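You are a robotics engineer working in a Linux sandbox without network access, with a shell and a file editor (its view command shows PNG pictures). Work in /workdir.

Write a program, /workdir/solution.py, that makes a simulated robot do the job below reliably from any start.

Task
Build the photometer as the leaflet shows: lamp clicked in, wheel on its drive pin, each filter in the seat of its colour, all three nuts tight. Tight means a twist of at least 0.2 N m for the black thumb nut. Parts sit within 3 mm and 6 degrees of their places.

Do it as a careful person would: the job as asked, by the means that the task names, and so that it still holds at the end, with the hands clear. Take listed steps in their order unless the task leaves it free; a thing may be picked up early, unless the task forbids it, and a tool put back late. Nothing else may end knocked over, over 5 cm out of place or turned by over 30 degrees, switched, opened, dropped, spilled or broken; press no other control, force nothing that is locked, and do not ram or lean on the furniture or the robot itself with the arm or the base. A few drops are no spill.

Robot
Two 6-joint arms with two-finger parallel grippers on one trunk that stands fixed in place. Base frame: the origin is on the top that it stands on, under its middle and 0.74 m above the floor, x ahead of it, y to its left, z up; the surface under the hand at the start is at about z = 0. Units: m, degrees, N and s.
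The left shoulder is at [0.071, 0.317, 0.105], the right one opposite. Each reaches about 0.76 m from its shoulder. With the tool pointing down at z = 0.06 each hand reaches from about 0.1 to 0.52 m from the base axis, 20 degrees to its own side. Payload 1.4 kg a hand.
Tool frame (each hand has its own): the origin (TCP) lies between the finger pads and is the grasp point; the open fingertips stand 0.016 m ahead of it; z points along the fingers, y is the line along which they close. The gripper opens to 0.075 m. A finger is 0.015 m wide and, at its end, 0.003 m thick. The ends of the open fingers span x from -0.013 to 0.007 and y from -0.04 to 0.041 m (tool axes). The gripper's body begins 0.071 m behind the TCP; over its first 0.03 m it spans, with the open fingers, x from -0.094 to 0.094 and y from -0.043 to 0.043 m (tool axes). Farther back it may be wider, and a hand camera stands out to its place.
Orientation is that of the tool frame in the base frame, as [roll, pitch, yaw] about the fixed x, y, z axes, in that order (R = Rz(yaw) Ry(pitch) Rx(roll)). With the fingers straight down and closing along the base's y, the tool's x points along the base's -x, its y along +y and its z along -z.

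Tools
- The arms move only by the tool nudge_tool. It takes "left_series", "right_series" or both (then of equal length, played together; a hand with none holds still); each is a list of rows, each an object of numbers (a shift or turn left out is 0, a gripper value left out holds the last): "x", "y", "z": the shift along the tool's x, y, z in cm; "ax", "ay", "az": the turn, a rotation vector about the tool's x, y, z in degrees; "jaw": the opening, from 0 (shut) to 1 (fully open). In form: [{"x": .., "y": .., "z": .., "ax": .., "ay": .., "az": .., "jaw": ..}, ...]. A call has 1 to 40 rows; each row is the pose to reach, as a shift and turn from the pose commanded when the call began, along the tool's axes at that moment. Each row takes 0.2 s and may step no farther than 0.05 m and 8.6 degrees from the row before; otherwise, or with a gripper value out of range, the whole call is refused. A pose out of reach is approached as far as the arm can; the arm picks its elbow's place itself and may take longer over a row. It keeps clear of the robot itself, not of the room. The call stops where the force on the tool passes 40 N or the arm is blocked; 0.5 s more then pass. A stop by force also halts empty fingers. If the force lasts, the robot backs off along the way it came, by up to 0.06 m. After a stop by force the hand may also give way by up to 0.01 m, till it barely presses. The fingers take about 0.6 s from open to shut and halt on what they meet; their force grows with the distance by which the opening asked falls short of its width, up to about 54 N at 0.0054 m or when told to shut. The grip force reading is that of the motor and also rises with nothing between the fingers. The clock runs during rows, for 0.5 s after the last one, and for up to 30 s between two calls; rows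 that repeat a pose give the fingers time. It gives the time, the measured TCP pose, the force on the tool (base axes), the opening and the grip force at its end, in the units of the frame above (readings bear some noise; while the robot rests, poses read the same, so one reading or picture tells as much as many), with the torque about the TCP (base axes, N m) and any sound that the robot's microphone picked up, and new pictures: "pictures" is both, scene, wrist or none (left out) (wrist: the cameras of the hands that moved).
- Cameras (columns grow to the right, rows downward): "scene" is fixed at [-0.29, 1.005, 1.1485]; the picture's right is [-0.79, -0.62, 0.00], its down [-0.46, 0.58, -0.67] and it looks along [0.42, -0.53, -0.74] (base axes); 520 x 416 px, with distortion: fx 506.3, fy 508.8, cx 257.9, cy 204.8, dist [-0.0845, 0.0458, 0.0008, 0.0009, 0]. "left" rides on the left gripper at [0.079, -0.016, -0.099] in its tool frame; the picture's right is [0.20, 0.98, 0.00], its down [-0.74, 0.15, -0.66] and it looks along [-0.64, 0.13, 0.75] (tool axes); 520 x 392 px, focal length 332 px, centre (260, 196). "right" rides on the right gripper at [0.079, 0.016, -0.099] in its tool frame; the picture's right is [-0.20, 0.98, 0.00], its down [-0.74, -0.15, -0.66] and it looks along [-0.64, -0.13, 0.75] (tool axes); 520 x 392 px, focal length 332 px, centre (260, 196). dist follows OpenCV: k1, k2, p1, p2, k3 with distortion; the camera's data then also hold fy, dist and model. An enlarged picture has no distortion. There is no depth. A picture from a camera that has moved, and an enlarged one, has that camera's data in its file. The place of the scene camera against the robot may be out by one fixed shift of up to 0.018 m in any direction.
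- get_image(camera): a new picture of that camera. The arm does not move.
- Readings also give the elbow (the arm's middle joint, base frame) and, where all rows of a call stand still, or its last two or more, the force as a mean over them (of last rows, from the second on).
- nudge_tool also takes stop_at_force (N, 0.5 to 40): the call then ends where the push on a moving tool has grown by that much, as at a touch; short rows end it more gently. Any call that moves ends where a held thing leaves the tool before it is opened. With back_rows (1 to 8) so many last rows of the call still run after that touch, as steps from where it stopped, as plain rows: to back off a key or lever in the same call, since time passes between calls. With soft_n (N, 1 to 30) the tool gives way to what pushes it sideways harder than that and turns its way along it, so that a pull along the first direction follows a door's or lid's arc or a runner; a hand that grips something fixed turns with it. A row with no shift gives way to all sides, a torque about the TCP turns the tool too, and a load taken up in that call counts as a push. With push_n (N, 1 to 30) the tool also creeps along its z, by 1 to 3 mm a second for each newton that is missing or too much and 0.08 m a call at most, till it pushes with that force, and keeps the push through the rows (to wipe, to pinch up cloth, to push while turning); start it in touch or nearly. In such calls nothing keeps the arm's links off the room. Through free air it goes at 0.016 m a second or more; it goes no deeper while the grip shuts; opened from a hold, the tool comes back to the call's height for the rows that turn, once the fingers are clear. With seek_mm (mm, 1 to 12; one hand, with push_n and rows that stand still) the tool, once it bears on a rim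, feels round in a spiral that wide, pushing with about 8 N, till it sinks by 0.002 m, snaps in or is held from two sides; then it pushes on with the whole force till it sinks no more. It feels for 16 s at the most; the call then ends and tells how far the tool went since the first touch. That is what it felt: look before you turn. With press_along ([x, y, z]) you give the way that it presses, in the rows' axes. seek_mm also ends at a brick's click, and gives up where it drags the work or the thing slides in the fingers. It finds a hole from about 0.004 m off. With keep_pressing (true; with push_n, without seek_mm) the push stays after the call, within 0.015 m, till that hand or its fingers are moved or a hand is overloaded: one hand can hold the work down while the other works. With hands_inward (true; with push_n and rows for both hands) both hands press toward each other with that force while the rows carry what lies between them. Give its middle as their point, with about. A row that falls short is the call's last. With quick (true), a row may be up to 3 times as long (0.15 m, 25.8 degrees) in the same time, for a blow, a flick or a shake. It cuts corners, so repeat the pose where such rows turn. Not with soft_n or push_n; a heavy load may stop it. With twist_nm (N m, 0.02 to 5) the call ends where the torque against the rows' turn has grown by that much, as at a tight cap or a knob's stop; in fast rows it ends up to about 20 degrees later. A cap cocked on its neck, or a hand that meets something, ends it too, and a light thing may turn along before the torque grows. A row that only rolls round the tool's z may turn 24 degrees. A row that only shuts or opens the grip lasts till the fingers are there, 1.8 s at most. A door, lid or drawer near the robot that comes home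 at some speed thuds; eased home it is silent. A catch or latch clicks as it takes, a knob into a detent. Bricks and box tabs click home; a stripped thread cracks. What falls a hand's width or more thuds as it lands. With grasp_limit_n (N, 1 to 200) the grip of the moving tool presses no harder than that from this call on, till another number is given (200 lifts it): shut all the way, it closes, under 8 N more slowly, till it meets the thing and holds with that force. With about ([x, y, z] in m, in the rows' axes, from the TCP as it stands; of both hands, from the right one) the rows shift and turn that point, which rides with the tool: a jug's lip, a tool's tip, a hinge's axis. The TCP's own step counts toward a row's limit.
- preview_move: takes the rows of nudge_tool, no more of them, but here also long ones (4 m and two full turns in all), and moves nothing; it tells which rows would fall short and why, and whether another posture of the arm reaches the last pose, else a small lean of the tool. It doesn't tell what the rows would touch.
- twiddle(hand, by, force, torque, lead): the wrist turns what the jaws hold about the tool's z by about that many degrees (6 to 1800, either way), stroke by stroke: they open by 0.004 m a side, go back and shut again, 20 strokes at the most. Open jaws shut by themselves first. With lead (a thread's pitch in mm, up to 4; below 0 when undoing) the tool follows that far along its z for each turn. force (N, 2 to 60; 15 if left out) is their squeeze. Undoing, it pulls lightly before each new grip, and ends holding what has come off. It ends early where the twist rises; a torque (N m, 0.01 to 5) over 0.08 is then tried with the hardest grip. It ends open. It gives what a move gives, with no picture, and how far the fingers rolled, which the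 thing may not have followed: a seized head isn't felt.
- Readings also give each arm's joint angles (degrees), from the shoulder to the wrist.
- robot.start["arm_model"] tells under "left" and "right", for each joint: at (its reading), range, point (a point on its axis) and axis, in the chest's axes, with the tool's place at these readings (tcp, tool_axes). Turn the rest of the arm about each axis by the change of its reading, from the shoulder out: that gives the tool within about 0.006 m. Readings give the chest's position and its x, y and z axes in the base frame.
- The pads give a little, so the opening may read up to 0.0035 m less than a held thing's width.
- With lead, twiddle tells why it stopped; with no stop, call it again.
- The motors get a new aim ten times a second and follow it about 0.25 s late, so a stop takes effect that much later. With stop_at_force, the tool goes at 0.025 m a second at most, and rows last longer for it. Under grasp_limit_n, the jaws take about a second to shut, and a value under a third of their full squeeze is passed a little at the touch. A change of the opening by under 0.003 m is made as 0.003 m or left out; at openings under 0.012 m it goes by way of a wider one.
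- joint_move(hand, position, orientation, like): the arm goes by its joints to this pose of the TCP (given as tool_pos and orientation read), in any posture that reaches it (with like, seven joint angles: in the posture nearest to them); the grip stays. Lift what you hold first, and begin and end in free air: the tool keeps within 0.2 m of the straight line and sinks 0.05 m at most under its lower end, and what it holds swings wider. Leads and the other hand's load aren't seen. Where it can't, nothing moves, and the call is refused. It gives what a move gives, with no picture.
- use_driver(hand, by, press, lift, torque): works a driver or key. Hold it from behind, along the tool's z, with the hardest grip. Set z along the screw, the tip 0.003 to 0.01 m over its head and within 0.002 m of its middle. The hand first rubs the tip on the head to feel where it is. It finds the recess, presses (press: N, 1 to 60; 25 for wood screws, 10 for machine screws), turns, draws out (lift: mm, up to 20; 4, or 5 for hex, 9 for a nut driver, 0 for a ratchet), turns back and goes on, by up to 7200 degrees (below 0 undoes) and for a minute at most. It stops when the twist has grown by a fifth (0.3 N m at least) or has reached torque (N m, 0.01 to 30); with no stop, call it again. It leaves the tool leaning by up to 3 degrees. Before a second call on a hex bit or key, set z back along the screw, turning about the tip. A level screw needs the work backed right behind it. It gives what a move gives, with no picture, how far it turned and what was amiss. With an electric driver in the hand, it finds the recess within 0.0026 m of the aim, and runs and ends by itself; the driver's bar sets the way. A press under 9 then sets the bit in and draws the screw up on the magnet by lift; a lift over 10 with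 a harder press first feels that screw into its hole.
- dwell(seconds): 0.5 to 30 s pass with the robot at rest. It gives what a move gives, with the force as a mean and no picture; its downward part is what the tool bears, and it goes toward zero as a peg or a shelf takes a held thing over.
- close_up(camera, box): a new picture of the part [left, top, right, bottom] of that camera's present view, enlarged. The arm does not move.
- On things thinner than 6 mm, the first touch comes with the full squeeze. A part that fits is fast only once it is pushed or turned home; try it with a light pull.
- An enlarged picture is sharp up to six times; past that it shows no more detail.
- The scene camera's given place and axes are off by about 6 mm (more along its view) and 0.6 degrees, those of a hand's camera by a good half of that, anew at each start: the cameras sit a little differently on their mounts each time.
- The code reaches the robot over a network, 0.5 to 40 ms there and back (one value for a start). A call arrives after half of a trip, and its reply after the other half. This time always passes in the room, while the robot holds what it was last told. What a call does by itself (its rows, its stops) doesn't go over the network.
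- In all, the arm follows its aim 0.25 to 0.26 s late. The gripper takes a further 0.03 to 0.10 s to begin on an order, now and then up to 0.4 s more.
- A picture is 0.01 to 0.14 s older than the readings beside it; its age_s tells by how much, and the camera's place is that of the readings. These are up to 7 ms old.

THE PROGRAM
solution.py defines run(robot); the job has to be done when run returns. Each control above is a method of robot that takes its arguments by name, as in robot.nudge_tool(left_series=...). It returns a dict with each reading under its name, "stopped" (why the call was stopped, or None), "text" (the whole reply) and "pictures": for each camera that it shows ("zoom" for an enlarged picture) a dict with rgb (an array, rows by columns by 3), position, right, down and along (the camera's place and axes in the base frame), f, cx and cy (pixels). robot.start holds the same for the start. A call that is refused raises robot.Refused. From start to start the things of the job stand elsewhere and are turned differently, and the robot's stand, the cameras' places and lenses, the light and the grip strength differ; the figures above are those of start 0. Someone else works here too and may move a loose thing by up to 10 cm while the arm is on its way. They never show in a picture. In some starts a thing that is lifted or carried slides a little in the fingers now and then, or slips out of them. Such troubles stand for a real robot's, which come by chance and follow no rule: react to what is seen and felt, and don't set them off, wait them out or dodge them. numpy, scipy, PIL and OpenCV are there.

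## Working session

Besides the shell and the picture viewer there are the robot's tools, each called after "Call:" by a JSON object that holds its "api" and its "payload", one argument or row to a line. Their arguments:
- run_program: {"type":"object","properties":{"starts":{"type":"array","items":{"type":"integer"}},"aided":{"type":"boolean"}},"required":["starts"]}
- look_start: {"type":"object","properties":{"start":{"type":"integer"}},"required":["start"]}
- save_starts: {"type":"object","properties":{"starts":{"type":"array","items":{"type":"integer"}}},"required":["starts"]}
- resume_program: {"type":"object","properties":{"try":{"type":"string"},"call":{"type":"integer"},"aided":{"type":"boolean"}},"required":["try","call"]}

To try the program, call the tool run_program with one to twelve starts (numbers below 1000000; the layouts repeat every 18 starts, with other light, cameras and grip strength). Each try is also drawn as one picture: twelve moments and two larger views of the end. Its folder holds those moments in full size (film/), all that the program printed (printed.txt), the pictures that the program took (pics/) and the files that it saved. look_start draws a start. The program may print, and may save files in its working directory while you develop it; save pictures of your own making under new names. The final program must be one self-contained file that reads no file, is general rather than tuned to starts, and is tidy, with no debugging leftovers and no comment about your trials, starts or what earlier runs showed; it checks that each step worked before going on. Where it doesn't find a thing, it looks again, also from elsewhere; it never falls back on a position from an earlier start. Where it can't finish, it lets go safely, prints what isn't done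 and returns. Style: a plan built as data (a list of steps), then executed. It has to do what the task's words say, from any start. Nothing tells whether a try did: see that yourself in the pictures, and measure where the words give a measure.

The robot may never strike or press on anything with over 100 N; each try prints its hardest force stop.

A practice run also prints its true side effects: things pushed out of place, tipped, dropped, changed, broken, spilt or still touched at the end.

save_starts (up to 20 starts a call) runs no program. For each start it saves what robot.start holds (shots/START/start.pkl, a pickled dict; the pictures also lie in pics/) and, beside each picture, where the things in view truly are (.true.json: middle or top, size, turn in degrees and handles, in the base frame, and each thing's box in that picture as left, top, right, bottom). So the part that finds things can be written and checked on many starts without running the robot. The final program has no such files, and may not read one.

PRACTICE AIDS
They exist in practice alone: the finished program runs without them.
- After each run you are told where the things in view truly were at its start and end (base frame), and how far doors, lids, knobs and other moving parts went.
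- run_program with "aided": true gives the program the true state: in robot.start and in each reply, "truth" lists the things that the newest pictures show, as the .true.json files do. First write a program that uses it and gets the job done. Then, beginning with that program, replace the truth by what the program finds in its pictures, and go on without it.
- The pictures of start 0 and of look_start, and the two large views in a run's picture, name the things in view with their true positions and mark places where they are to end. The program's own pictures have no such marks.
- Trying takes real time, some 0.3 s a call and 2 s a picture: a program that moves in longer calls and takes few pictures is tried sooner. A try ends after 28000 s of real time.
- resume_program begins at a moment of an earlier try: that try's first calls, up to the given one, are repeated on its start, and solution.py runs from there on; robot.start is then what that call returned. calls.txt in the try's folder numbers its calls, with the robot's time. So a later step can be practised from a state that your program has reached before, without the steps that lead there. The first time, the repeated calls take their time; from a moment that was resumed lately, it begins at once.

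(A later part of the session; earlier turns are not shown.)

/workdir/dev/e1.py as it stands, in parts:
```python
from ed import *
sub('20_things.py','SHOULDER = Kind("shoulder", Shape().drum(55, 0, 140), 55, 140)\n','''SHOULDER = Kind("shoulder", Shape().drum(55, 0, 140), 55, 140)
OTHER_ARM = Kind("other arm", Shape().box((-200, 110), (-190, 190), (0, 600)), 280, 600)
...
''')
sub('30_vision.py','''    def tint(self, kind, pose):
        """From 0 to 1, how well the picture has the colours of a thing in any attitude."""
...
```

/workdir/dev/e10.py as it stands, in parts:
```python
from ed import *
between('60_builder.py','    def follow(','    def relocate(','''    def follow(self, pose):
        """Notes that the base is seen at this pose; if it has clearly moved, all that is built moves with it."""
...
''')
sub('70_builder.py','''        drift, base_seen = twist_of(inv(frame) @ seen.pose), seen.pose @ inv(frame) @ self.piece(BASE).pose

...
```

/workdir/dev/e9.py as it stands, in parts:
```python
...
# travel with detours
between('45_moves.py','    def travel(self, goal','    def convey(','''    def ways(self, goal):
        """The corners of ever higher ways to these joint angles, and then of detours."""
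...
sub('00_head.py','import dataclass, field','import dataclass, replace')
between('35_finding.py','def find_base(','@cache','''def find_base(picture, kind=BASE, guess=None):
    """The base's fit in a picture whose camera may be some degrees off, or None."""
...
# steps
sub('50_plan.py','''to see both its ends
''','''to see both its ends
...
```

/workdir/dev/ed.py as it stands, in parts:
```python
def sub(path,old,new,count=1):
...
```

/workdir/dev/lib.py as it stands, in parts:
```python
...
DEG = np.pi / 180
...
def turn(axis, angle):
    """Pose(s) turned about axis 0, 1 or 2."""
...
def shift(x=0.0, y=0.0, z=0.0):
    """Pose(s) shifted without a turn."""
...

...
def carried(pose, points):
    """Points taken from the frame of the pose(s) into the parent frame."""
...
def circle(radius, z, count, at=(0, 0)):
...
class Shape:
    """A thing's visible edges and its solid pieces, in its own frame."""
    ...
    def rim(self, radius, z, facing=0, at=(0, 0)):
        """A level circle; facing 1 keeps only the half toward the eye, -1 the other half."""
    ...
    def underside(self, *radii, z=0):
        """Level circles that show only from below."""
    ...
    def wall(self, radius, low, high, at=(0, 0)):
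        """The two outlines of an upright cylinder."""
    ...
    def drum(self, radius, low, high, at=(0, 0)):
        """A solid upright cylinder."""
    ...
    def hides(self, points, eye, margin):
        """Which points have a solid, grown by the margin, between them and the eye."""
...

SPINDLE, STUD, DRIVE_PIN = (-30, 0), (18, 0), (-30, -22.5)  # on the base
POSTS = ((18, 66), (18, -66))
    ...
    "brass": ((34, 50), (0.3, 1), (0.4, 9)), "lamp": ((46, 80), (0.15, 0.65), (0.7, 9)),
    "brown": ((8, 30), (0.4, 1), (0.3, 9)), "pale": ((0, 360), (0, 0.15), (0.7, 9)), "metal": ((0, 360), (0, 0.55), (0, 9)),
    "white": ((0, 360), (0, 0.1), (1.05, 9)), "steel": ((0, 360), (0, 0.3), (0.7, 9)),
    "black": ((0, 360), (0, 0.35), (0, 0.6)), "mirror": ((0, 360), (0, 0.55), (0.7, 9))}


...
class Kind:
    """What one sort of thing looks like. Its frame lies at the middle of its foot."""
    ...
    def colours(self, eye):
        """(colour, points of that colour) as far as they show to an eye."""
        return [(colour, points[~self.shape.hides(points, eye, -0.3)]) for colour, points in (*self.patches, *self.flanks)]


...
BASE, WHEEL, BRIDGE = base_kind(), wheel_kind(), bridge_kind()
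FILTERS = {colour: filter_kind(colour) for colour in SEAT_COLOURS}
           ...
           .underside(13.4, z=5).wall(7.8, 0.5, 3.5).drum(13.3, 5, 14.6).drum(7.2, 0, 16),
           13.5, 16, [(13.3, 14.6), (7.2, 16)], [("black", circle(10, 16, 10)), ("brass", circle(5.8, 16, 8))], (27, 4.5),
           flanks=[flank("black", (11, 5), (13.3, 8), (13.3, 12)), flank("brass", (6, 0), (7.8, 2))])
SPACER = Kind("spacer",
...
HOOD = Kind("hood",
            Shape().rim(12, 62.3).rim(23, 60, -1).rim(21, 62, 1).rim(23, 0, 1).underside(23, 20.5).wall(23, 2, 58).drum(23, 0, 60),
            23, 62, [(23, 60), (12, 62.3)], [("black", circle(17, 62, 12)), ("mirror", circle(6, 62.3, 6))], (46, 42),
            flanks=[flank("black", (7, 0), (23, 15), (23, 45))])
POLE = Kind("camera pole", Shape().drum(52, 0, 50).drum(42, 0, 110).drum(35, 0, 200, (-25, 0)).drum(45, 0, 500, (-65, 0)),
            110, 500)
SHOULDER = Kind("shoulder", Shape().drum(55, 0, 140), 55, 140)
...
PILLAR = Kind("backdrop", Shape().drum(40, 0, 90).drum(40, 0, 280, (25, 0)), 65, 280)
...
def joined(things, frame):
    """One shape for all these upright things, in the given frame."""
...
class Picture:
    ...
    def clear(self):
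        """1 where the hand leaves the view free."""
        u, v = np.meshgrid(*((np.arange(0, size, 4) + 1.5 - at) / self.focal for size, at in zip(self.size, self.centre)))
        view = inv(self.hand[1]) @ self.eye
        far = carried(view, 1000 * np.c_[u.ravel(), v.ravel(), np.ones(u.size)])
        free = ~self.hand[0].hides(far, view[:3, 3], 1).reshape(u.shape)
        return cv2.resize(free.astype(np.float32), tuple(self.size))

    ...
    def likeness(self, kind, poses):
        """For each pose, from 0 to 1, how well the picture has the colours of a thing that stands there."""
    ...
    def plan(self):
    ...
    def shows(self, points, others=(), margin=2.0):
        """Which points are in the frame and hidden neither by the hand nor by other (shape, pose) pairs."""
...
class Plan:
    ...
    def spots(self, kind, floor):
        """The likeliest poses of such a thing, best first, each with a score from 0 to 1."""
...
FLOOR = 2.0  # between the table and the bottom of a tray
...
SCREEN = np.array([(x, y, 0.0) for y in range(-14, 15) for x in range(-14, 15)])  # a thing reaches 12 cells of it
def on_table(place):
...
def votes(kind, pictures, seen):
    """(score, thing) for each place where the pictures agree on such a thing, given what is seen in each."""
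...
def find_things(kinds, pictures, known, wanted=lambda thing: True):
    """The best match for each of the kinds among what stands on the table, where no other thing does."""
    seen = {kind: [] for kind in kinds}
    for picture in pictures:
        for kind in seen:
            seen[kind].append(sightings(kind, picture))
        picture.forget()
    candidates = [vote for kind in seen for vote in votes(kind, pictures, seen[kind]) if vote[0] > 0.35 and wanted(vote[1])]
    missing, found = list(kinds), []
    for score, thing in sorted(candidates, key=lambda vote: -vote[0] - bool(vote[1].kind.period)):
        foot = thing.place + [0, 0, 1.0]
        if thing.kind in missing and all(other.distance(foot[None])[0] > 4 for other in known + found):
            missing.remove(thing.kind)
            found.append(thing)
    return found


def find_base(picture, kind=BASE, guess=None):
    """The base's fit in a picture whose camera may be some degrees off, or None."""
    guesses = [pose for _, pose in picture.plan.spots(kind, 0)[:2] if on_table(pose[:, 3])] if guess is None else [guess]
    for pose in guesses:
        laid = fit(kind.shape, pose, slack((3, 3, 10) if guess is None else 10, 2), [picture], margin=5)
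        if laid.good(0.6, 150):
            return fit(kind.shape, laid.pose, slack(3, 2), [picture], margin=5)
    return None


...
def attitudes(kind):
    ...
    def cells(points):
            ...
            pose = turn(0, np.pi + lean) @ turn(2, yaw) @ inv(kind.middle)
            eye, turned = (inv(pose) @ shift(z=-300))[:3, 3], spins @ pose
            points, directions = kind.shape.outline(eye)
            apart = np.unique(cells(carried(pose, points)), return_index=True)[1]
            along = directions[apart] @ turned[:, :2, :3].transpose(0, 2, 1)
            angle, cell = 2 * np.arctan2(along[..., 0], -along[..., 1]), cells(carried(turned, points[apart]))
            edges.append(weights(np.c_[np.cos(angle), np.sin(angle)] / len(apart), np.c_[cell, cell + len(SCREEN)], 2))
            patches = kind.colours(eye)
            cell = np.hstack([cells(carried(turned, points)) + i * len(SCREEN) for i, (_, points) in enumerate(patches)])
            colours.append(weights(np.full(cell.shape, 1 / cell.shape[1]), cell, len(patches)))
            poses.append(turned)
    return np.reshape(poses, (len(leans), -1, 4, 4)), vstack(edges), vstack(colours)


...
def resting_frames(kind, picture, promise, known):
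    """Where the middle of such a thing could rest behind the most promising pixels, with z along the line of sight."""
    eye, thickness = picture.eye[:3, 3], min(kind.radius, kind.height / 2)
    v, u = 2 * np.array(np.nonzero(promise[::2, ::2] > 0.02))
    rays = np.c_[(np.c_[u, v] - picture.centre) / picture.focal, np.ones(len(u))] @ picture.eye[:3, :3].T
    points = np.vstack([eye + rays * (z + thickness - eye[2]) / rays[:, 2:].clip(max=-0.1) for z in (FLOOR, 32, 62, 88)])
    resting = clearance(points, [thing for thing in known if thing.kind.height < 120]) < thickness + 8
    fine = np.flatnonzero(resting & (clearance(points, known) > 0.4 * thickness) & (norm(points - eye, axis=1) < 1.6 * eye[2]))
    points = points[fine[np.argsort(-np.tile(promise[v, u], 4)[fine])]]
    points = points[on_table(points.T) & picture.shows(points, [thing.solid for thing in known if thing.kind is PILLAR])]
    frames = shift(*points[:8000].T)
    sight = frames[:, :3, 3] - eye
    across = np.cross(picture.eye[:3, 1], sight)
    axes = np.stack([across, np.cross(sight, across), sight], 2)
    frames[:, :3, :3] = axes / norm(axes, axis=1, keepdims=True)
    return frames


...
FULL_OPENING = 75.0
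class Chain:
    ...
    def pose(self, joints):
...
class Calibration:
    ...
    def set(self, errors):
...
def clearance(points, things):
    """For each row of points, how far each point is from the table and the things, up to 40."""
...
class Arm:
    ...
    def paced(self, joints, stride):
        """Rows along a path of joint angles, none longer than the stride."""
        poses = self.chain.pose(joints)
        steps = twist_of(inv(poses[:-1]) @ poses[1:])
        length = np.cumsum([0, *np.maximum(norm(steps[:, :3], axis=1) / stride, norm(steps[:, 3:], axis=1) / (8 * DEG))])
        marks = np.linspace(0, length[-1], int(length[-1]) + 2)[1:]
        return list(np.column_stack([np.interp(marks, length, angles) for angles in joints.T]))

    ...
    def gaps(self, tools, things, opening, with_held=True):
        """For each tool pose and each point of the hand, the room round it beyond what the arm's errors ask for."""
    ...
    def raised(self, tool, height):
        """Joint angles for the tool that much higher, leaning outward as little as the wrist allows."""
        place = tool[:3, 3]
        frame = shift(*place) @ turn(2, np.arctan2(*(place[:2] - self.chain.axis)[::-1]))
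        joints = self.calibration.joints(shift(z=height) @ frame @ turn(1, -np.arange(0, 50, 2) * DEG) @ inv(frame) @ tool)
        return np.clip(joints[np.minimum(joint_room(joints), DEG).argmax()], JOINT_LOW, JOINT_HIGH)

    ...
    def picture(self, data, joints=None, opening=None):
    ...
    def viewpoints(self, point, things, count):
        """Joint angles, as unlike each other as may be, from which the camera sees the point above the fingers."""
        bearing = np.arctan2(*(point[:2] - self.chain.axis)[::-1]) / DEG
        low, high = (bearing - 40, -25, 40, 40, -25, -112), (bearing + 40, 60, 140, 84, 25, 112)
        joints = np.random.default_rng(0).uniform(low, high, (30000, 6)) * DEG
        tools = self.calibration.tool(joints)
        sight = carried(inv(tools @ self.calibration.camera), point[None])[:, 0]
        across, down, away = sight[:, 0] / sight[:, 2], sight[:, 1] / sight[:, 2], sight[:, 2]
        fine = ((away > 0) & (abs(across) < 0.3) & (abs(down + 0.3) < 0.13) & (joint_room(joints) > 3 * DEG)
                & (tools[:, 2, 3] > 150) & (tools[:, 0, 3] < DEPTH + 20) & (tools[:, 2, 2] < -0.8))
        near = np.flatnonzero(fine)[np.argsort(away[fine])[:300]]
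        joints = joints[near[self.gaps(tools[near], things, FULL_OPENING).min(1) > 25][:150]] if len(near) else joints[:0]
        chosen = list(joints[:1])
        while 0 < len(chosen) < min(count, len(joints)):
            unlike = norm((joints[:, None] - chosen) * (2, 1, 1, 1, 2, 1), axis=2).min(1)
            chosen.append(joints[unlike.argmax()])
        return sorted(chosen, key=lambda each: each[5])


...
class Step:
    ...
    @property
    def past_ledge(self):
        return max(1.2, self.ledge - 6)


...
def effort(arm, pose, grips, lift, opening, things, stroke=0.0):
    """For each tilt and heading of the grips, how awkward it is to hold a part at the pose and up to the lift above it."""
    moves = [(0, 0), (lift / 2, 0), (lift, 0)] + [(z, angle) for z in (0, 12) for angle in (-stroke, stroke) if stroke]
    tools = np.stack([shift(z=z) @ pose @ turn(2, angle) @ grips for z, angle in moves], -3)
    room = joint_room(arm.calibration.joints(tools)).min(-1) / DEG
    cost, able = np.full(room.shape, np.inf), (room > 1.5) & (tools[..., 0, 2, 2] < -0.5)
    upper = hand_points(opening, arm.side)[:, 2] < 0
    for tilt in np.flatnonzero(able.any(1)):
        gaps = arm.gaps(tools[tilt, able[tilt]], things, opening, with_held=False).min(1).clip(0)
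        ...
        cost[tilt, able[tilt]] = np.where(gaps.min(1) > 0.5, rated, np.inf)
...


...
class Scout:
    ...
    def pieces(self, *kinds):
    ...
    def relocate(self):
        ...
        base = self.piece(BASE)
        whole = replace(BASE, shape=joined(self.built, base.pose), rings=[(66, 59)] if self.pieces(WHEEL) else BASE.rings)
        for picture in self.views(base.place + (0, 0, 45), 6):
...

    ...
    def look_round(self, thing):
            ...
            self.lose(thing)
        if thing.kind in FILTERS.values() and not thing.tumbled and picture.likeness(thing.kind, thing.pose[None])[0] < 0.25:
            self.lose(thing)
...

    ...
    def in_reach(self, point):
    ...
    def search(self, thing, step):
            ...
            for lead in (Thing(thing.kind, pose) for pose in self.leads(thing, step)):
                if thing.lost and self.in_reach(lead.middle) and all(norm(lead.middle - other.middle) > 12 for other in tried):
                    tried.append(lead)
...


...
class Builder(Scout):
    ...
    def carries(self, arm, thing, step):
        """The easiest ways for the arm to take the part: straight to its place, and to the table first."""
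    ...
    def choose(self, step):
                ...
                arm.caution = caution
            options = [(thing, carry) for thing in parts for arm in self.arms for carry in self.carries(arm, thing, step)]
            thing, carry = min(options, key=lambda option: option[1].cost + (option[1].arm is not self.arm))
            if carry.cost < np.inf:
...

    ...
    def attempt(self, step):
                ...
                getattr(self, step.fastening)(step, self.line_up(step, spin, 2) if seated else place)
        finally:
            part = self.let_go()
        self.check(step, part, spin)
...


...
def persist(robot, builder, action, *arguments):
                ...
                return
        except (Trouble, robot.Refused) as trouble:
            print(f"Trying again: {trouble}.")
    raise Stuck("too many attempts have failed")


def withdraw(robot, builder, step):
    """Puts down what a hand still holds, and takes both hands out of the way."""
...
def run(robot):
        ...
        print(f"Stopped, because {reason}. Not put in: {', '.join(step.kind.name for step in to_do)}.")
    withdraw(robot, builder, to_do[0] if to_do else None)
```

```bash
cd /workdir/dev; python - <<'E'
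from ed import *
sub('20_things.py','''    "brown": ((8, 30), (0.4, 1), (0.3, 9)), "pale": ((0, 360), (0, 0.15), (0.7, 9)), "metal": ((0, 360), (0, 0.55), (0, 9)),
    "white": ((0, 360), (0, 0.1), (1.05, 9)), "steel": ((0, 360), (0, 0.3), (0.7, 9)),
    "black": ((0, 360), (0, 0.35), (0, 0.6)), "mirror": ((0, 360), (0, 0.55), (0.7, 9))}''',
'''    "brown": ((8, 30), (0.4, 1), (0.3, 9)), "pale": ((0, 360), (0, 0.15), (0.7, 9)),
    "white": ((0, 360), (0, 0.1), (1.05, 9)), "steel": ((0, 360), (0, 0.3), (0.7, 9)),
    "black": ((0, 360), (0, 0.35), (0, 0.6)), "mirror": ((0, 360), (0, 0.55), (0.7, 9)),
    "metal": ((0, 360), (0, 0.55), (0, 9))}''')
sub('20_things.py','''        return [(colour, points[~self.shape.hides(points, eye, -0.3)]) for colour, points in (*self.patches, *self.flanks)]''',
'''        return [(colour, points[~self.shape.hides(points, eye, -0.3)])
                for colour, points in (*self.patches, *self.flanks)]''')
sub('20_things.py','''[("black", circle(10, 16, 10)), ("brass", circle(5.8, 16, 8))], (27, 4.5),
           flanks=[''','''[("black", circle(10, 16, 10)), ("brass", circle(5.8, 16, 8))],
           (27, 4.5), flanks=[''')
sub('20_things.py','''.rim(23, 0, 1).underside(23, 20.5).wall(23, 2, 58).drum(23, 0, 60),''','''.rim(23, 0, 1).underside(23, 20.5)
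            .wall(23, 2, 58).drum(23, 0, 60),''')
sub('20_things.py','''POLE = Kind("camera pole", Shape().drum(52, 0, 50).drum(42, 0, 110).drum(35, 0, 200, (-25, 0)).drum(45, 0, 500, (-65, 0)),
            110, 500)''','''POLE = Kind("camera pole",
            Shape().drum(52, 0, 50).drum(42, 0, 110).drum(35, 0, 200, (-25, 0)).drum(45, 0, 500, (-65, 0)), 110, 500)''')
sub('30_vision.py','''        u, v = np.meshgrid(*((np.arange(0, size, 4) + 1.5 - at) / self.focal for size, at in zip(self.size, self.centre)))''',
'''        u, v = np.meshgrid(*((np.arange(0, size, 4) + 1.5 - at) / self.focal
                             for size, at in zip(self.size, self.centre)))''')
sub('35_finding.py','''    candidates = [vote for kind in seen for vote in votes(kind, pictures, seen[kind]) if vote[0] > 0.35 and wanted(vote[1])]''',
'''    candidates = [(score, thing) for kind in seen for score, thing in votes(kind, pictures, seen[kind])
                  if score > 0.35 and wanted(thing)]''')
sub('35_finding.py','''    guesses = [pose for _, pose in picture.plan.spots(kind, 0)[:2] if on_table(pose[:, 3])] if guess is None else [guess]
''','''    guesses = [guess]
    if guess is None:
        guesses = [pose for _, pose in picture.plan.spots(kind, 0)[:2] if on_table(pose[:, 3])]
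''')
sub('35_finding.py','''            cell = np.hstack([cells(carried(turned, points)) + i * len(SCREEN) for i, (_, points) in enumerate(patches)])''',
'''            cell = np.hstack([cells(carried(turned, points)) + layer * len(SCREEN)
                              for layer, (_, points) in enumerate(patches)])''')
sub('35_finding.py','''    points = np.vstack([eye + rays * (z + thickness - eye[2]) / rays[:, 2:].clip(max=-0.1) for z in (FLOOR, 32, 62, 88)])''',
'''    points = np.vstack([eye + rays * (level + thickness - eye[2]) / rays[:, 2:].clip(max=-0.1)
                        for level in (FLOOR, 32, 62, 88)])''')
sub('35_finding.py','''    fine = np.flatnonzero(resting & (clearance(points, known) > 0.4 * thickness) & (norm(points - eye, axis=1) < 1.6 * eye[2]))''',
'''    near = norm(points - eye, axis=1) < 1.6 * eye[2]
    fine = np.flatnonzero(resting & near & (clearance(points, known) > 0.4 * thickness))''')
sub('35_finding.py','''    points = points[on_table(points.T) & picture.shows(points, [thing.solid for thing in known if thing.kind is PILLAR])]''',
'''    pillars = [thing.solid for thing in known if thing.kind is PILLAR]
    points = points[on_table(points.T) & picture.shows(points, pillars)]''')
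sub('45_moves.py','''        length = np.cumsum([0, *np.maximum(norm(steps[:, :3], axis=1) / stride, norm(steps[:, 3:], axis=1) / (8 * DEG))])''',
'''        shares = np.maximum(norm(steps[:, :3], axis=1) / stride, norm(steps[:, 3:], axis=1) / (8 * DEG))
        length = np.cumsum([0, *shares])''')
sub('45_moves.py','''        joints = self.calibration.joints(shift(z=height) @ frame @ turn(1, -np.arange(0, 50, 2) * DEG) @ inv(frame) @ tool)''',
'''        leaning = frame @ turn(1, -np.arange(0, 50, 2) * DEG) @ inv(frame) @ tool
        joints = self.calibration.joints(shift(z=height) @ leaning)''')
sub('45_moves.py','''        joints = joints[near[self.gaps(tools[near], things, FULL_OPENING).min(1) > 25][:150]] if len(near) else joints[:0]
''','''        if len(near):
            near = near[self.gaps(tools[near], things, FULL_OPENING).min(1) > 25]
        joints = joints[near[:150]]
''')
sub('50_plan.py','''"""For each tilt and heading of the grips, how awkward it is to hold a part at the pose and up to the lift above it."""''',
'''"""For each tilt and heading of the grips, how awkward it is to hold a part at the pose and to lift it."""''')
sub('60_builder.py','''        whole = replace(BASE, shape=joined(self.built, base.pose), rings=[(66, 59)] if self.pieces(WHEEL) else BASE.rings)''',
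'''        rings = [(66, 59)] if self.pieces(WHEEL) else BASE.rings
        whole = replace(BASE, shape=joined(self.built, base.pose), rings=rings)''')
sub('60_builder.py','''        if thing.kind in FILTERS.values() and not thing.tumbled and picture.likeness(thing.kind, thing.pose[None])[0] < 0.25:''',
'''        coloured = thing.kind in FILTERS.values() and not thing.tumbled
        if coloured and picture.likeness(thing.kind, thing.pose[None])[0] < 0.25:''')
sub('60_builder.py','''                if thing.lost and self.in_reach(lead.middle) and all(norm(lead.middle - other.middle) > 12 for other in tried):''',
'''                fresh = all(norm(lead.middle - other.middle) > 12 for other in tried)
                if thing.lost and fresh and self.in_reach(lead.middle):''')
sub('70_builder.py','''            options = [(thing, carry) for thing in parts for arm in self.arms for carry in self.carries(arm, thing, step)]''',
'''            options = [(thing, carry) for thing in parts for arm in self.arms
                       for carry in self.carries(arm, thing, step)]''')
sub('90_run.py','''        except (Trouble, robot.Refused) as trouble:
            print(f"Trying again''','''        except (Trouble, robot.Refused, np.linalg.LinAlgError) as trouble:
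            print(f"Trying again''')
sub('90_run.py','''    withdraw(robot, builder, to_do[0] if to_do else None)''','''    finally:
        withdraw(robot, builder, to_do[0] if to_do else None)''')
sub('50_plan.py','''    def past_ledge(self):
''','''    def past_ledge(self):
        """The height above its place below which the part can no longer be caught on its ledge."""
''')
E
sh build.sh; grep -n '.\{121,\}' lib.py; python - <<'E'
import ast,sys,re
src=open('/workdir/dev/lib.py').read();t=ast.parse(src)
names=set()
for n in ast.walk(t):
    if isinstance(n,(ast.FunctionDef,ast.ClassDef)): names.add(n.name)
for n in t.body:
    if isinstance(n,ast.Assign):
        for x in ast.walk(n.targets[0]):
            if isinstance(x,ast.Name): names.add(x.id)
    if isinstance(n,(ast.Import,ast.ImportFrom)):
        for a in n.names: names.add(a.asname or a.name)
print([n for n in names if len(re.findall(r'\b'+re.escape(n)+r'\b',src))<2])
E
python t18.py 13 | cut -c1-260; sed -n '/^def persist/,$p' lib.py
```

```text
['DRIVE_PIN']
13 wall18:555 lam:l-0z44 dif:l-10z48 whe:l35@420,-40:l-5z74 thu:l-0z47 red:l-0z78 ora:l10z36 yel:l-0z27 gre:l-5z44 tea:l-5z36 blu:l5z59 pur:l5z47 whi:l10z58 spa:l10z25 spa:l10z31 bri:l20z118 thu:l5z25 thu:l5z30 via:r-5@390,-100:l-15z32L8 hoo:l15z74 75s
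def persist(robot, builder, action, *arguments):
    """Repeats an action till it tells that it has worked."""
    for count in range(12):
        builder.unrest = min(count, 4)
        try:
            if action(*arguments):
                return
        except (Trouble, robot.Refused, np.linalg.LinAlgError) as trouble:
            print(f"Trying again: {trouble}.")
    raise Stuck("too many attempts have failed")


def withdraw(robot, builder, step):
    """Puts down what a hand still holds, and takes both hands out of the way."""
    actions = [lambda: builder.arm.held and builder.arm.grips and builder.set_down(step),
               lambda: builder.arm.held and builder.let_go(),
               lambda: builder.park(builder.arm)]
    for action in actions:
        try:
            action()
        except (Trouble, Stuck, robot.Refused) as trouble:
            print(f"While withdrawing: {trouble}.")


def run(robot):
    builder, to_do = Builder(robot), list(PLAN)
    try:
        persist(robot, builder, builder.get_bearings)
        while to_do:
            persist(robot, builder, builder.attempt, to_do[0])
            to_do.pop(0)
        print("The photometer is built.")
    except Stuck as reason:
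        print(f"Stopped, because {reason}. Not put in: {', '.join(step.kind.name for step in to_do)}.")
    finally:
        withdraw(robot, builder, to_do[0] if to_do else None)
```

```bash
cd /workdir/dev; python - <<'E'
from ed import *
sub('20_things.py','SPINDLE, STUD, DRIVE_PIN = (-30, 0), (18, 0), (-30, -22.5)  # on the base','SPINDLE, STUD = (-30, 0), (18, 0)  # on the base')
E
sh build.sh; cp lib.py ../solution.py; cp -r src src_v7; cd ..; python -c "import solution; print(len(solution.PLAN))"; rm -rf __pycache__; df -h /workdir | tail -1
```

```text
19
/dev/vda        252G   15G   67G  18% /
```

Call:
{"api": "run_program", "payload": {
  "starts": [131,134,140,132,135,138]
}}

```text
start 131: the program ran to its end; ended at 1418 s after 898 calls; force stops 0; side effects: none; picture: runs/042_start131/film.png
truly, at the start (base frame, m): white lamp diffuser middle [0.285, -0.37, 0.011], turned -75.0 degrees; filter wheel middle [0.381, 0.118, 0.01], turned 11.0 degrees; red colour filter middle [0.201, 0.12, 0.012], turned -85.0 degrees; orange colour filter middle [0.145, 0.165, 0.012], turned -85.0 degrees; yellow colour filter middle [0.192, 0.219, 0.012], turned -85.0 degrees; green colour filter middle [0.154, 0.065, 0.012], turned -85.0 degrees; teal colour filter middle [0.14, 0.214, 0.012], turned -85.0 degrees; blue colour filter middle [0.206, 0.07, 0.012], turned -85.0 degrees; purple colour filter middle [0.149, 0.115, 0.012], turned -85.0 degrees; white colour filter middle [0.197, 0.169, 0.012], turned -85.0 degrees; spacer tube middle [0.298, -0.419, 0.028], turned -75.0 degrees; spacer tube middle [0.311, -0.467, 0.028], turned -75.0 degrees; blue vial bridge middle [0.441, -0.344, 0.012], turned -12.0 degrees; brown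 standard vial middle [0.536, -0.397, 0.027], turned -100.0 degrees; black sensor hood middle [0.45, 0.313, 0.031], turned -89.0 degrees; brass lamp plug middle [0.222, -0.335, 0.012], turned -75.0 degrees
truly, at the end (base frame, m): filter wheel middle [0.336, -0.071, 0.066], turned -91.0 degrees; orange colour filter middle [0.368, -0.105, 0.068], turned 23.0 degrees; yellow colour filter middle [0.384, -0.072, 0.068], turned -86.0 degrees; green colour filter middle [0.37, -0.038, 0.068], turned -55.0 degrees; teal colour filter middle [0.336, -0.023, 0.068], turned 114.0 degrees; blue colour filter middle [0.303, -0.036, 0.068], turned -108.0 degrees; purple colour filter middle [0.288, -0.07, 0.068], turned 125.0 degrees; white colour filter middle [0.301, -0.104, 0.068], turned 174.0 degrees; spacer tube middle [0.269, -0.118, 0.056], turned -36.0 degrees; spacer tube middle [0.401, -0.118, 0.056], turned -17.0 degrees; blue vial bridge middle [0.335, -0.118, 0.092], turned 89.0 degrees; black sensor hood middle [0.335, -0.118, 0.119], turned 177.0 degrees; black thumb nut middle [0.335, -0.07, 0.084], turned -176.0 degrees; black thumb nut middle [0.269, -0.118, 0.096], turned -17.0 degrees; black thumb nut middle [0.401, -0.118, 0.096], turned 6.0 degrees; steel parts tray middle [0.267, -0.401, 0.006], turned -75.0 degrees
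Trying again: the fingers do not get round the orange filter.
The photometer is built.

start 134: the program ran to its end; ended at 1482 s after 953 calls; force stops 0; side effects: none; picture: runs/042_start134/film.png
truly, at the start (base frame, m): white lamp diffuser middle [0.338, -0.563, 0.011], turned -97.0 degrees; filter wheel middle [0.396, -0.076, 0.01], turned -39.0 degrees; red colour filter middle [0.21, -0.05, 0.012], turned -64.0 degrees; orange colour filter middle [0.142, -0.027, 0.012], turned -64.0 degrees; yellow colour filter middle [0.167, 0.041, 0.012], turned -64.0 degrees; green colour filter middle [0.185, -0.117, 0.012], turned -64.0 degrees; teal colour filter middle [0.12, 0.018, 0.012], turned -64.0 degrees; blue colour filter middle [0.232, -0.095, 0.012], turned -64.0 degrees; purple colour filter middle [0.163, -0.072, 0.012], turned -64.0 degrees; white colour filter middle [0.189, -0.004, 0.012], turned -64.0 degrees; spacer tube middle [0.332, -0.612, 0.028], turned -97.0 degrees; spacer tube middle [0.327, -0.662, 0.028], turned -97.0 degrees; blue vial bridge middle [0.126, -0.56, 0.012], turned 170.0 degrees; brown standard vial middle [0.543, -0.602, 0.027], turned -85.0 degrees; black sensor hood middle [0.45, 0.062, 0.031], turned -106.0 degrees; brass lamp plug middle [0.293, -0.507, 0.012], turned -97.0 degrees
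truly, at the end (base frame, m): white lamp diffuser middle [0.335, -0.318, 0.045], turned 123.0 degrees; filter wheel middle [0.336, -0.27, 0.066], turned -91.0 degrees; yellow colour filter middle [0.383, -0.271, 0.068], turned -95.0 degrees; green colour filter middle [0.37, -0.236, 0.068], turned -5.0 degrees; teal colour filter middle [0.336, -0.222, 0.068], turned -15.0 degrees; blue colour filter middle [0.302, -0.236, 0.068], turned -76.0 degrees; purple colour filter middle [0.288, -0.269, 0.068], turned -55.0 degrees; spacer tube middle [0.269, -0.317, 0.056], turned -47.0 degrees; spacer tube middle [0.401, -0.318, 0.056], turned -36.0 degrees; blue vial bridge middle [0.334, -0.317, 0.092], turned 90.0 degrees; black sensor hood middle [0.335, -0.317, 0.119], turned -147.0 degrees; brass lamp plug middle [0.335, -0.318, 0.041], turned 95.0 degrees; black thumb nut middle [0.336, -0.27, 0.084], turned -67.0 degrees; black thumb nut middle [0.269, -0.318, 0.096], turned -57.0 degrees; black thumb nut middle [0.401, -0.319, 0.096], turned -5.0 degrees; steel parts tray middle [0.31, -0.584, 0.006], turned -97.0 degrees
Trying again: the lamp plug is not where it was.
Trying again: the fingers do not get round the thumb nut.
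The photometer is built.

start 140: the program ran to its end; ended at 1336 s after 833 calls; force stops 0; side effects: none; picture: runs/042_start140/film.png
truly, at the start (base frame, m): white lamp diffuser middle [0.299, -0.348, 0.011], turned -86.0 degrees; filter wheel middle [0.445, 0.105, 0.01], turned 81.0 degrees; red colour filter middle [0.303, 0.126, 0.012], turned -88.0 degrees; orange colour filter middle [0.249, 0.174, 0.012], turned -88.0 degrees; yellow colour filter middle [0.299, 0.226, 0.012], turned -88.0 degrees; blue colour filter middle [0.305, 0.076, 0.012], turned -88.0 degrees; purple colour filter middle [0.251, 0.124, 0.012], turned -88.0 degrees; white colour filter middle [0.301, 0.176, 0.012], turned -88.0 degrees; spacer tube middle [0.302, -0.398, 0.028], turned -86.0 degrees; spacer tube middle [0.306, -0.448, 0.028], turned -86.0 degrees; blue vial bridge middle [0.094, -0.123, 0.012], turned 16.0 degrees; brown standard vial middle [0.498, -0.5, 0.027], turned 132.0 degrees; black sensor hood middle [0.189, 0.32, 0.031], turned -136.0 degrees; brass lamp plug middle [0.244, -0.302, 0.012], turned -86.0 degrees; black thumb nut middle [0.247, -0.352, 0.012], turned -86.0 degrees; black thumb nut middle [0.25, -0.402, 0.012], turned -86.0 degrees
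truly, at the end (base frame, m): filter wheel middle [0.335, -0.07, 0.066], turned -94.0 degrees; red colour filter middle [0.332, -0.118, 0.068], turned 28.0 degrees; orange colour filter middle [0.366, -0.107, 0.068], turned -162.0 degrees; yellow colour filter middle [0.383, -0.074, 0.068], turned -72.0 degrees; green colour filter middle [0.371, -0.039, 0.068], turned 128.0 degrees; teal colour filter middle [0.339, -0.023, 0.068], turned -92.0 degrees; blue colour filter middle [0.303, -0.034, 0.068], turned 58.0 degrees; purple colour filter middle [0.287, -0.067, 0.068], turned -122.0 degrees; white colour filter middle [0.299, -0.101, 0.068], turned -122.0 degrees; spacer tube middle [0.401, -0.118, 0.056], turned -17.0 degrees; blue vial bridge middle [0.335, -0.117, 0.092], turned -90.0 degrees; black sensor hood middle [0.335, -0.117, 0.119], turned -126.0 degrees; black thumb nut middle [0.335, -0.07, 0.084], turned -176.0 degrees; black thumb nut middle [0.401, -0.118, 0.096], turned 6.0 degrees; steel parts tray middle [0.275, -0.375, 0.006], turned -86.0 degrees
Trying again: the fingers do not get round the red filter.
Trying again: the fingers do not get round the hood.
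The photometer is built.

start 132: the program ran to its end; ended at 1277 s after 817 calls; force stops 0; side effects: none; picture: runs/042_start132/film.png
truly, at the start (base frame, m): white lamp diffuser middle [0.281, -0.053, 0.011], turned -118.0 degrees; filter wheel middle [0.449, 0.474, 0.01], turned -5.0 degrees; red colour filter middle [0.15, 0.489, 0.012], turned -117.0 degrees; orange colour filter middle [0.127, 0.558, 0.012], turned -117.0 degrees; yellow colour filter middle [0.196, 0.578, 0.012], turned -117.0 degrees; green colour filter middle [0.081, 0.469, 0.012], turned -117.0 degrees; teal colour filter middle [0.15, 0.602, 0.012], turned -117.0 degrees; blue colour filter middle [0.128, 0.445, 0.012], turned -117.0 degrees; purple colour filter middle [0.104, 0.513, 0.012], turned -117.0 degrees; white colour filter middle [0.173, 0.534, 0.012], turned -117.0 degrees; spacer tube middle [0.257, -0.097, 0.028], turned -118.0 degrees; spacer tube middle [0.233, -0.141, 0.028], turned -118.0 degrees; blue vial bridge middle [0.441, 0.105, 0.012], turned -176.0 degrees; brown standard vial middle [0.082, 0.147, 0.027], turned 159.0 degrees; black sensor hood middle [0.364, 0.6, 0.031], turned -105.0 degrees; brass lamp plug middle [0.259, 0.016, 0.012], turned -118.0 degrees
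truly, at the end (base frame, m): filter wheel middle [0.285, 0.28, 0.066], turned -89.0 degrees; orange colour filter middle [0.319, 0.247, 0.068], turned 164.0 degrees; yellow colour filter middle [0.332, 0.28, 0.068], turned -96.0 degrees; green colour filter middle [0.317, 0.314, 0.068], turned 134.0 degrees; teal colour filter middle [0.284, 0.327, 0.068], turned -165.0 degrees; blue colour filter middle [0.25, 0.313, 0.068], turned 174.0 degrees; purple colour filter middle [0.236, 0.279, 0.068], turned -126.0 degrees; white colour filter middle [0.252, 0.245, 0.068], turned -125.0 degrees; spacer tube middle [0.219, 0.233, 0.056], turned -38.0 degrees; blue vial bridge middle [0.286, 0.233, 0.092], turned 90.0 degrees; black sensor hood middle [0.285, 0.232, 0.119], turned -174.0 degrees; black thumb nut middle [0.285, 0.28, 0.084], turned -148.0 degrees; black thumb nut middle [0.219, 0.232, 0.096], turned -86.0 degrees; black thumb nut middle [0.351, 0.232, 0.096], turned -33.0 degrees; steel parts tray middle [0.139, 0.523, 0.006], turned -117.0 degrees; photometer base middle [0.285, 0.25, 0.05], turned -90.0 degrees
Trying again: the lamp plug is not where it was.
The photometer is built.

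start 135: the program ran to its end; ended at 1373 s after 833 calls; force stops 0; side effects: none; picture: runs/042_start135/film.png
truly, at the start (base frame, m): white lamp diffuser middle [0.302, -0.354, 0.011], turned -89.0 degrees; filter wheel middle [0.447, 0.248, 0.01], turned 90.0 degrees; red colour filter middle [0.273, 0.134, 0.012], turned -92.0 degrees; orange colour filter middle [0.223, 0.185, 0.012], turned -92.0 degrees; green colour filter middle [0.22, 0.085, 0.012], turned -92.0 degrees; blue colour filter middle [0.272, 0.084, 0.012], turned -92.0 degrees; purple colour filter middle [0.221, 0.135, 0.012], turned -92.0 degrees; white colour filter middle [0.275, 0.184, 0.012], turned -92.0 degrees; spacer tube middle [0.303, -0.404, 0.028], turned -89.0 degrees; spacer tube middle [0.304, -0.454, 0.028], turned -89.0 degrees; blue vial bridge middle [0.494, -0.376, 0.012], turned 125.0 degrees; black sensor hood middle [0.278, 0.366, 0.031], turned -164.0 degrees; brass lamp plug middle [0.249, -0.305, 0.012], turned -89.0 degrees; black thumb nut middle [0.25, -0.355, 0.012], turned -89.0 degrees; black thumb nut middle [0.251, -0.405, 0.012], turned -89.0 degrees; black thumb nut middle [0.252, -0.455, 0.012], turned -89.0 degrees
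truly, at the end (base frame, m): filter wheel middle [0.335, -0.07, 0.066], turned -91.0 degrees; orange colour filter middle [0.368, -0.105, 0.068], turned 179.0 degrees; yellow colour filter middle [0.383, -0.072, 0.068], turned -70.0 degrees; green colour filter middle [0.37, -0.038, 0.068], turned 100.0 degrees; teal colour filter middle [0.336, -0.023, 0.068], turned -120.0 degrees; blue colour filter middle [0.302, -0.036, 0.068], turned -110.0 degrees; purple colour filter middle [0.287, -0.069, 0.068], turned -120.0 degrees; white colour filter middle [0.3, -0.103, 0.068], turned -20.0 degrees; spacer tube middle [0.401, -0.118, 0.056], turned -27.0 degrees; spacer tube middle [0.27, -0.118, 0.056], turned -36.0 degrees; blue vial bridge middle [0.335, -0.117, 0.092], turned -90.0 degrees; black sensor hood middle [0.335, -0.118, 0.119], turned 69.0 degrees; black thumb nut middle [0.335, -0.07, 0.084], turned -127.0 degrees; black thumb nut middle [0.269, -0.118, 0.096], turned -47.0 degrees; black thumb nut middle [0.401, -0.118, 0.096], turned 13.0 degrees; steel parts tray middle [0.276, -0.379, 0.006], turned -89.0 degrees
Trying again: the red filter is not where it was.
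The photometer is built.

start 138: the program ran to its end; ended at 1479 s after 917 calls; force stops 0; side effects: none; picture: runs/042_start138/film.png
truly, at the start (base frame, m): white lamp diffuser middle [0.342, -0.323, 0.011], turned -76.0 degrees; filter wheel middle [0.468, 0.182, 0.01], turned 1.0 degrees; red colour filter middle [0.29, 0.142, 0.012], turned -100.0 degrees; orange colour filter middle [0.248, 0.201, 0.012], turned -100.0 degrees; green colour filter middle [0.23, 0.103, 0.012], turned -100.0 degrees; blue colour filter middle [0.281, 0.093, 0.012], turned -100.0 degrees; purple colour filter middle [0.239, 0.152, 0.012], turned -100.0 degrees; white colour filter middle [0.299, 0.192, 0.012], turned -100.0 degrees; spacer tube middle [0.354, -0.372, 0.028], turned -76.0 degrees; spacer tube middle [0.366, -0.42, 0.028], turned -76.0 degrees; blue vial bridge middle [0.513, -0.539, 0.012], turned -73.0 degrees; black sensor hood middle [0.224, 0.375, 0.031], turned 160.0 degrees; brass lamp plug middle [0.28, -0.287, 0.012], turned -76.0 degrees; black thumb nut middle [0.291, -0.336, 0.012], turned -76.0 degrees; black thumb nut middle [0.303, -0.384, 0.012], turned -76.0 degrees; black thumb nut middle [0.315, -0.433, 0.012], turned -76.0 degrees
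truly, at the end (base frame, m): filter wheel middle [0.335, -0.07, 0.066], turned -92.0 degrees; orange colour filter middle [0.367, -0.105, 0.068], turned -161.0 degrees; yellow colour filter middle [0.383, -0.072, 0.068], turned -70.0 degrees; green colour filter middle [0.37, -0.038, 0.068], turned 110.0 degrees; teal colour filter middle [0.336, -0.023, 0.068], turned -111.0 degrees; blue colour filter middle [0.302, -0.035, 0.068], turned -120.0 degrees; purple colour filter middle [0.286, -0.069, 0.068], turned -132.0 degrees; white colour filter middle [0.3, -0.104, 0.068], turned -142.0 degrees; spacer tube middle [0.268, -0.118, 0.056], turned -42.0 degrees; blue vial bridge middle [0.334, -0.117, 0.092], turned 90.0 degrees; black sensor hood middle [0.334, -0.117, 0.119], turned 53.0 degrees; black thumb nut middle [0.335, -0.07, 0.084], turned -126.0 degrees; black thumb nut middle [0.269, -0.118, 0.096], turned -123.0 degrees; black thumb nut middle [0.401, -0.118, 0.096], turned 5.0 degrees; steel parts tray middle [0.323, -0.354, 0.006], turned -76.0 degrees
Trying again: the diffuser is not where it was.
Trying again: the fingers do not get round the bridge.
Trying again: the hood slipped out.
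The photometer is built.
```

View /workdir/runs/042_start138/film.png

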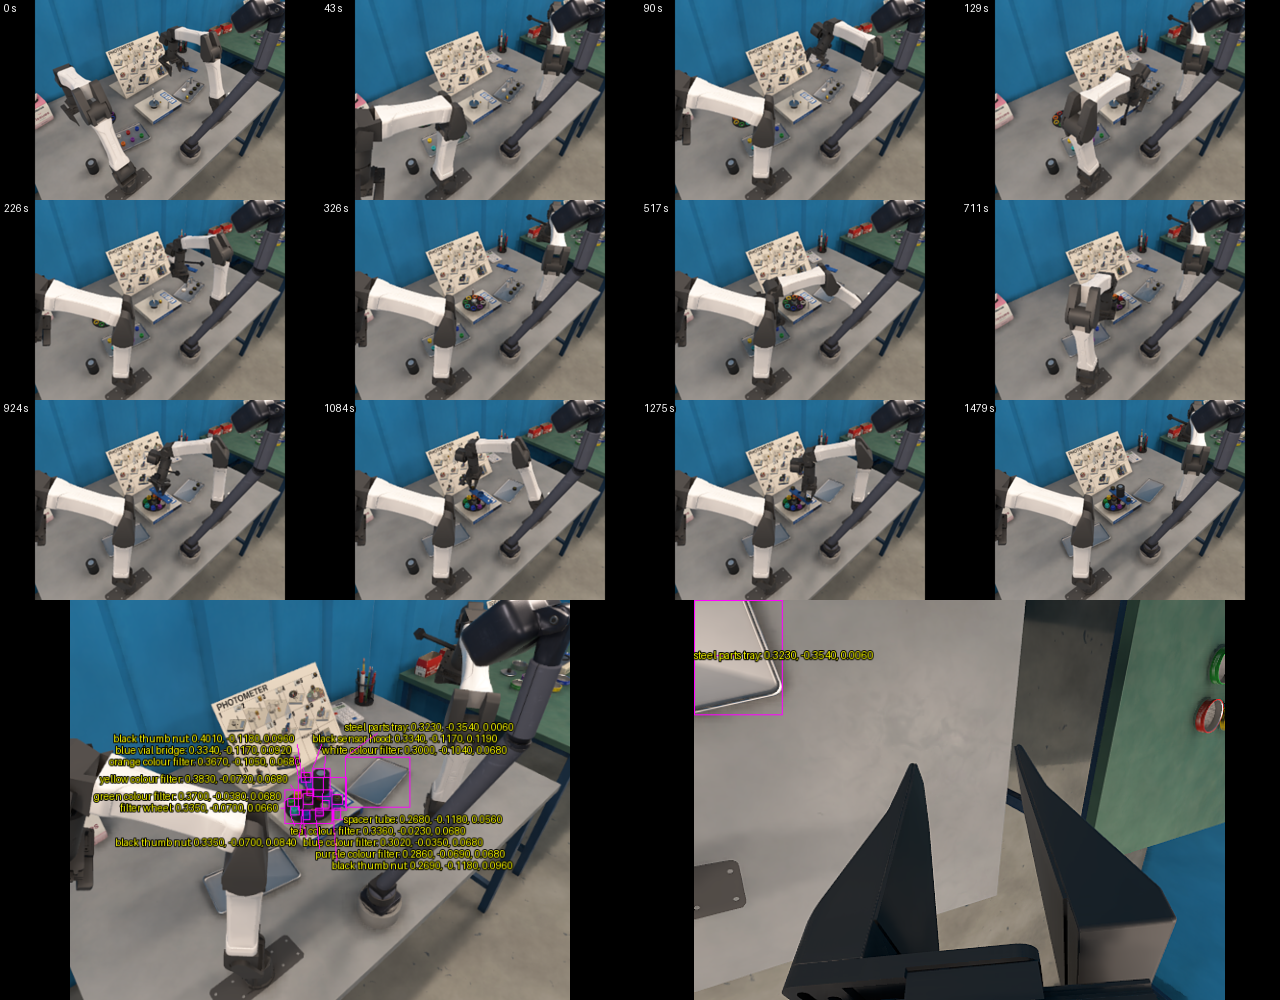

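```bash
cd /workdir/runs; ls 042_start138 042_start138/film; ls 042_start138/pics | wc -l; grep -n -i "left the tool\|thud\|crack\|stopped" 042_start*/calls.txt | cut -c1-220 | head -40; head -5 042_start138/calls.txt | cut -c1-300
```

```text
042_start138:
calls.txt
film
film.png
pics
printed.txt
solution.py

042_start138/film:
00_0s.png
01_43s.png
02_90s.png
03_129s.png
04_226s.png
05_326s.png
06_517s.png
07_711s.png
08_924s.png
09_1084s.png
10_1275s.png
11_1479s.png
622
1 1.9 s nudge_tool
2 3.9 s nudge_tool
3 8.8 s nudge_tool
4 13.7 s nudge_tool
5 14.7 s dwell
```

```bash
cd /workdir/runs; ls 042_start138/pics | tail -8; cat > /workdir/dev/endm.py <<'E'
import sys,glob,cv2,numpy as np
rows=[]
for d in sys.argv[1:]:
    P=sorted(p for p in glob.glob(f'/workdir/runs/{d}/pics/*.png') if 'scene' not in p)
    Z=[p for p in P if 'zoom' in p];W=[p for p in P if 'zoom' not in p]
    ims=[cv2.resize(cv2.imread(p),(300,226)) for p in (Z[-5],Z[-3],Z[-1],W[-1])]
    cv2.putText(ims[0],d,(4,16),0,.5,(0,255,255),1);rows.append(np.hstack(ims))
cv2.imwrite('/workdir/v/a.png',np.vstack(rows))
E
python /workdir/dev/endm.py 042_start131 042_start134 042_start140 042_start132 042_start135 042_start138
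```

```text
966_left.json
966_left.png
967_zoom.json
967_zoom.png
972_left.json
972_left.png
973_zoom.json
973_zoom.png
```

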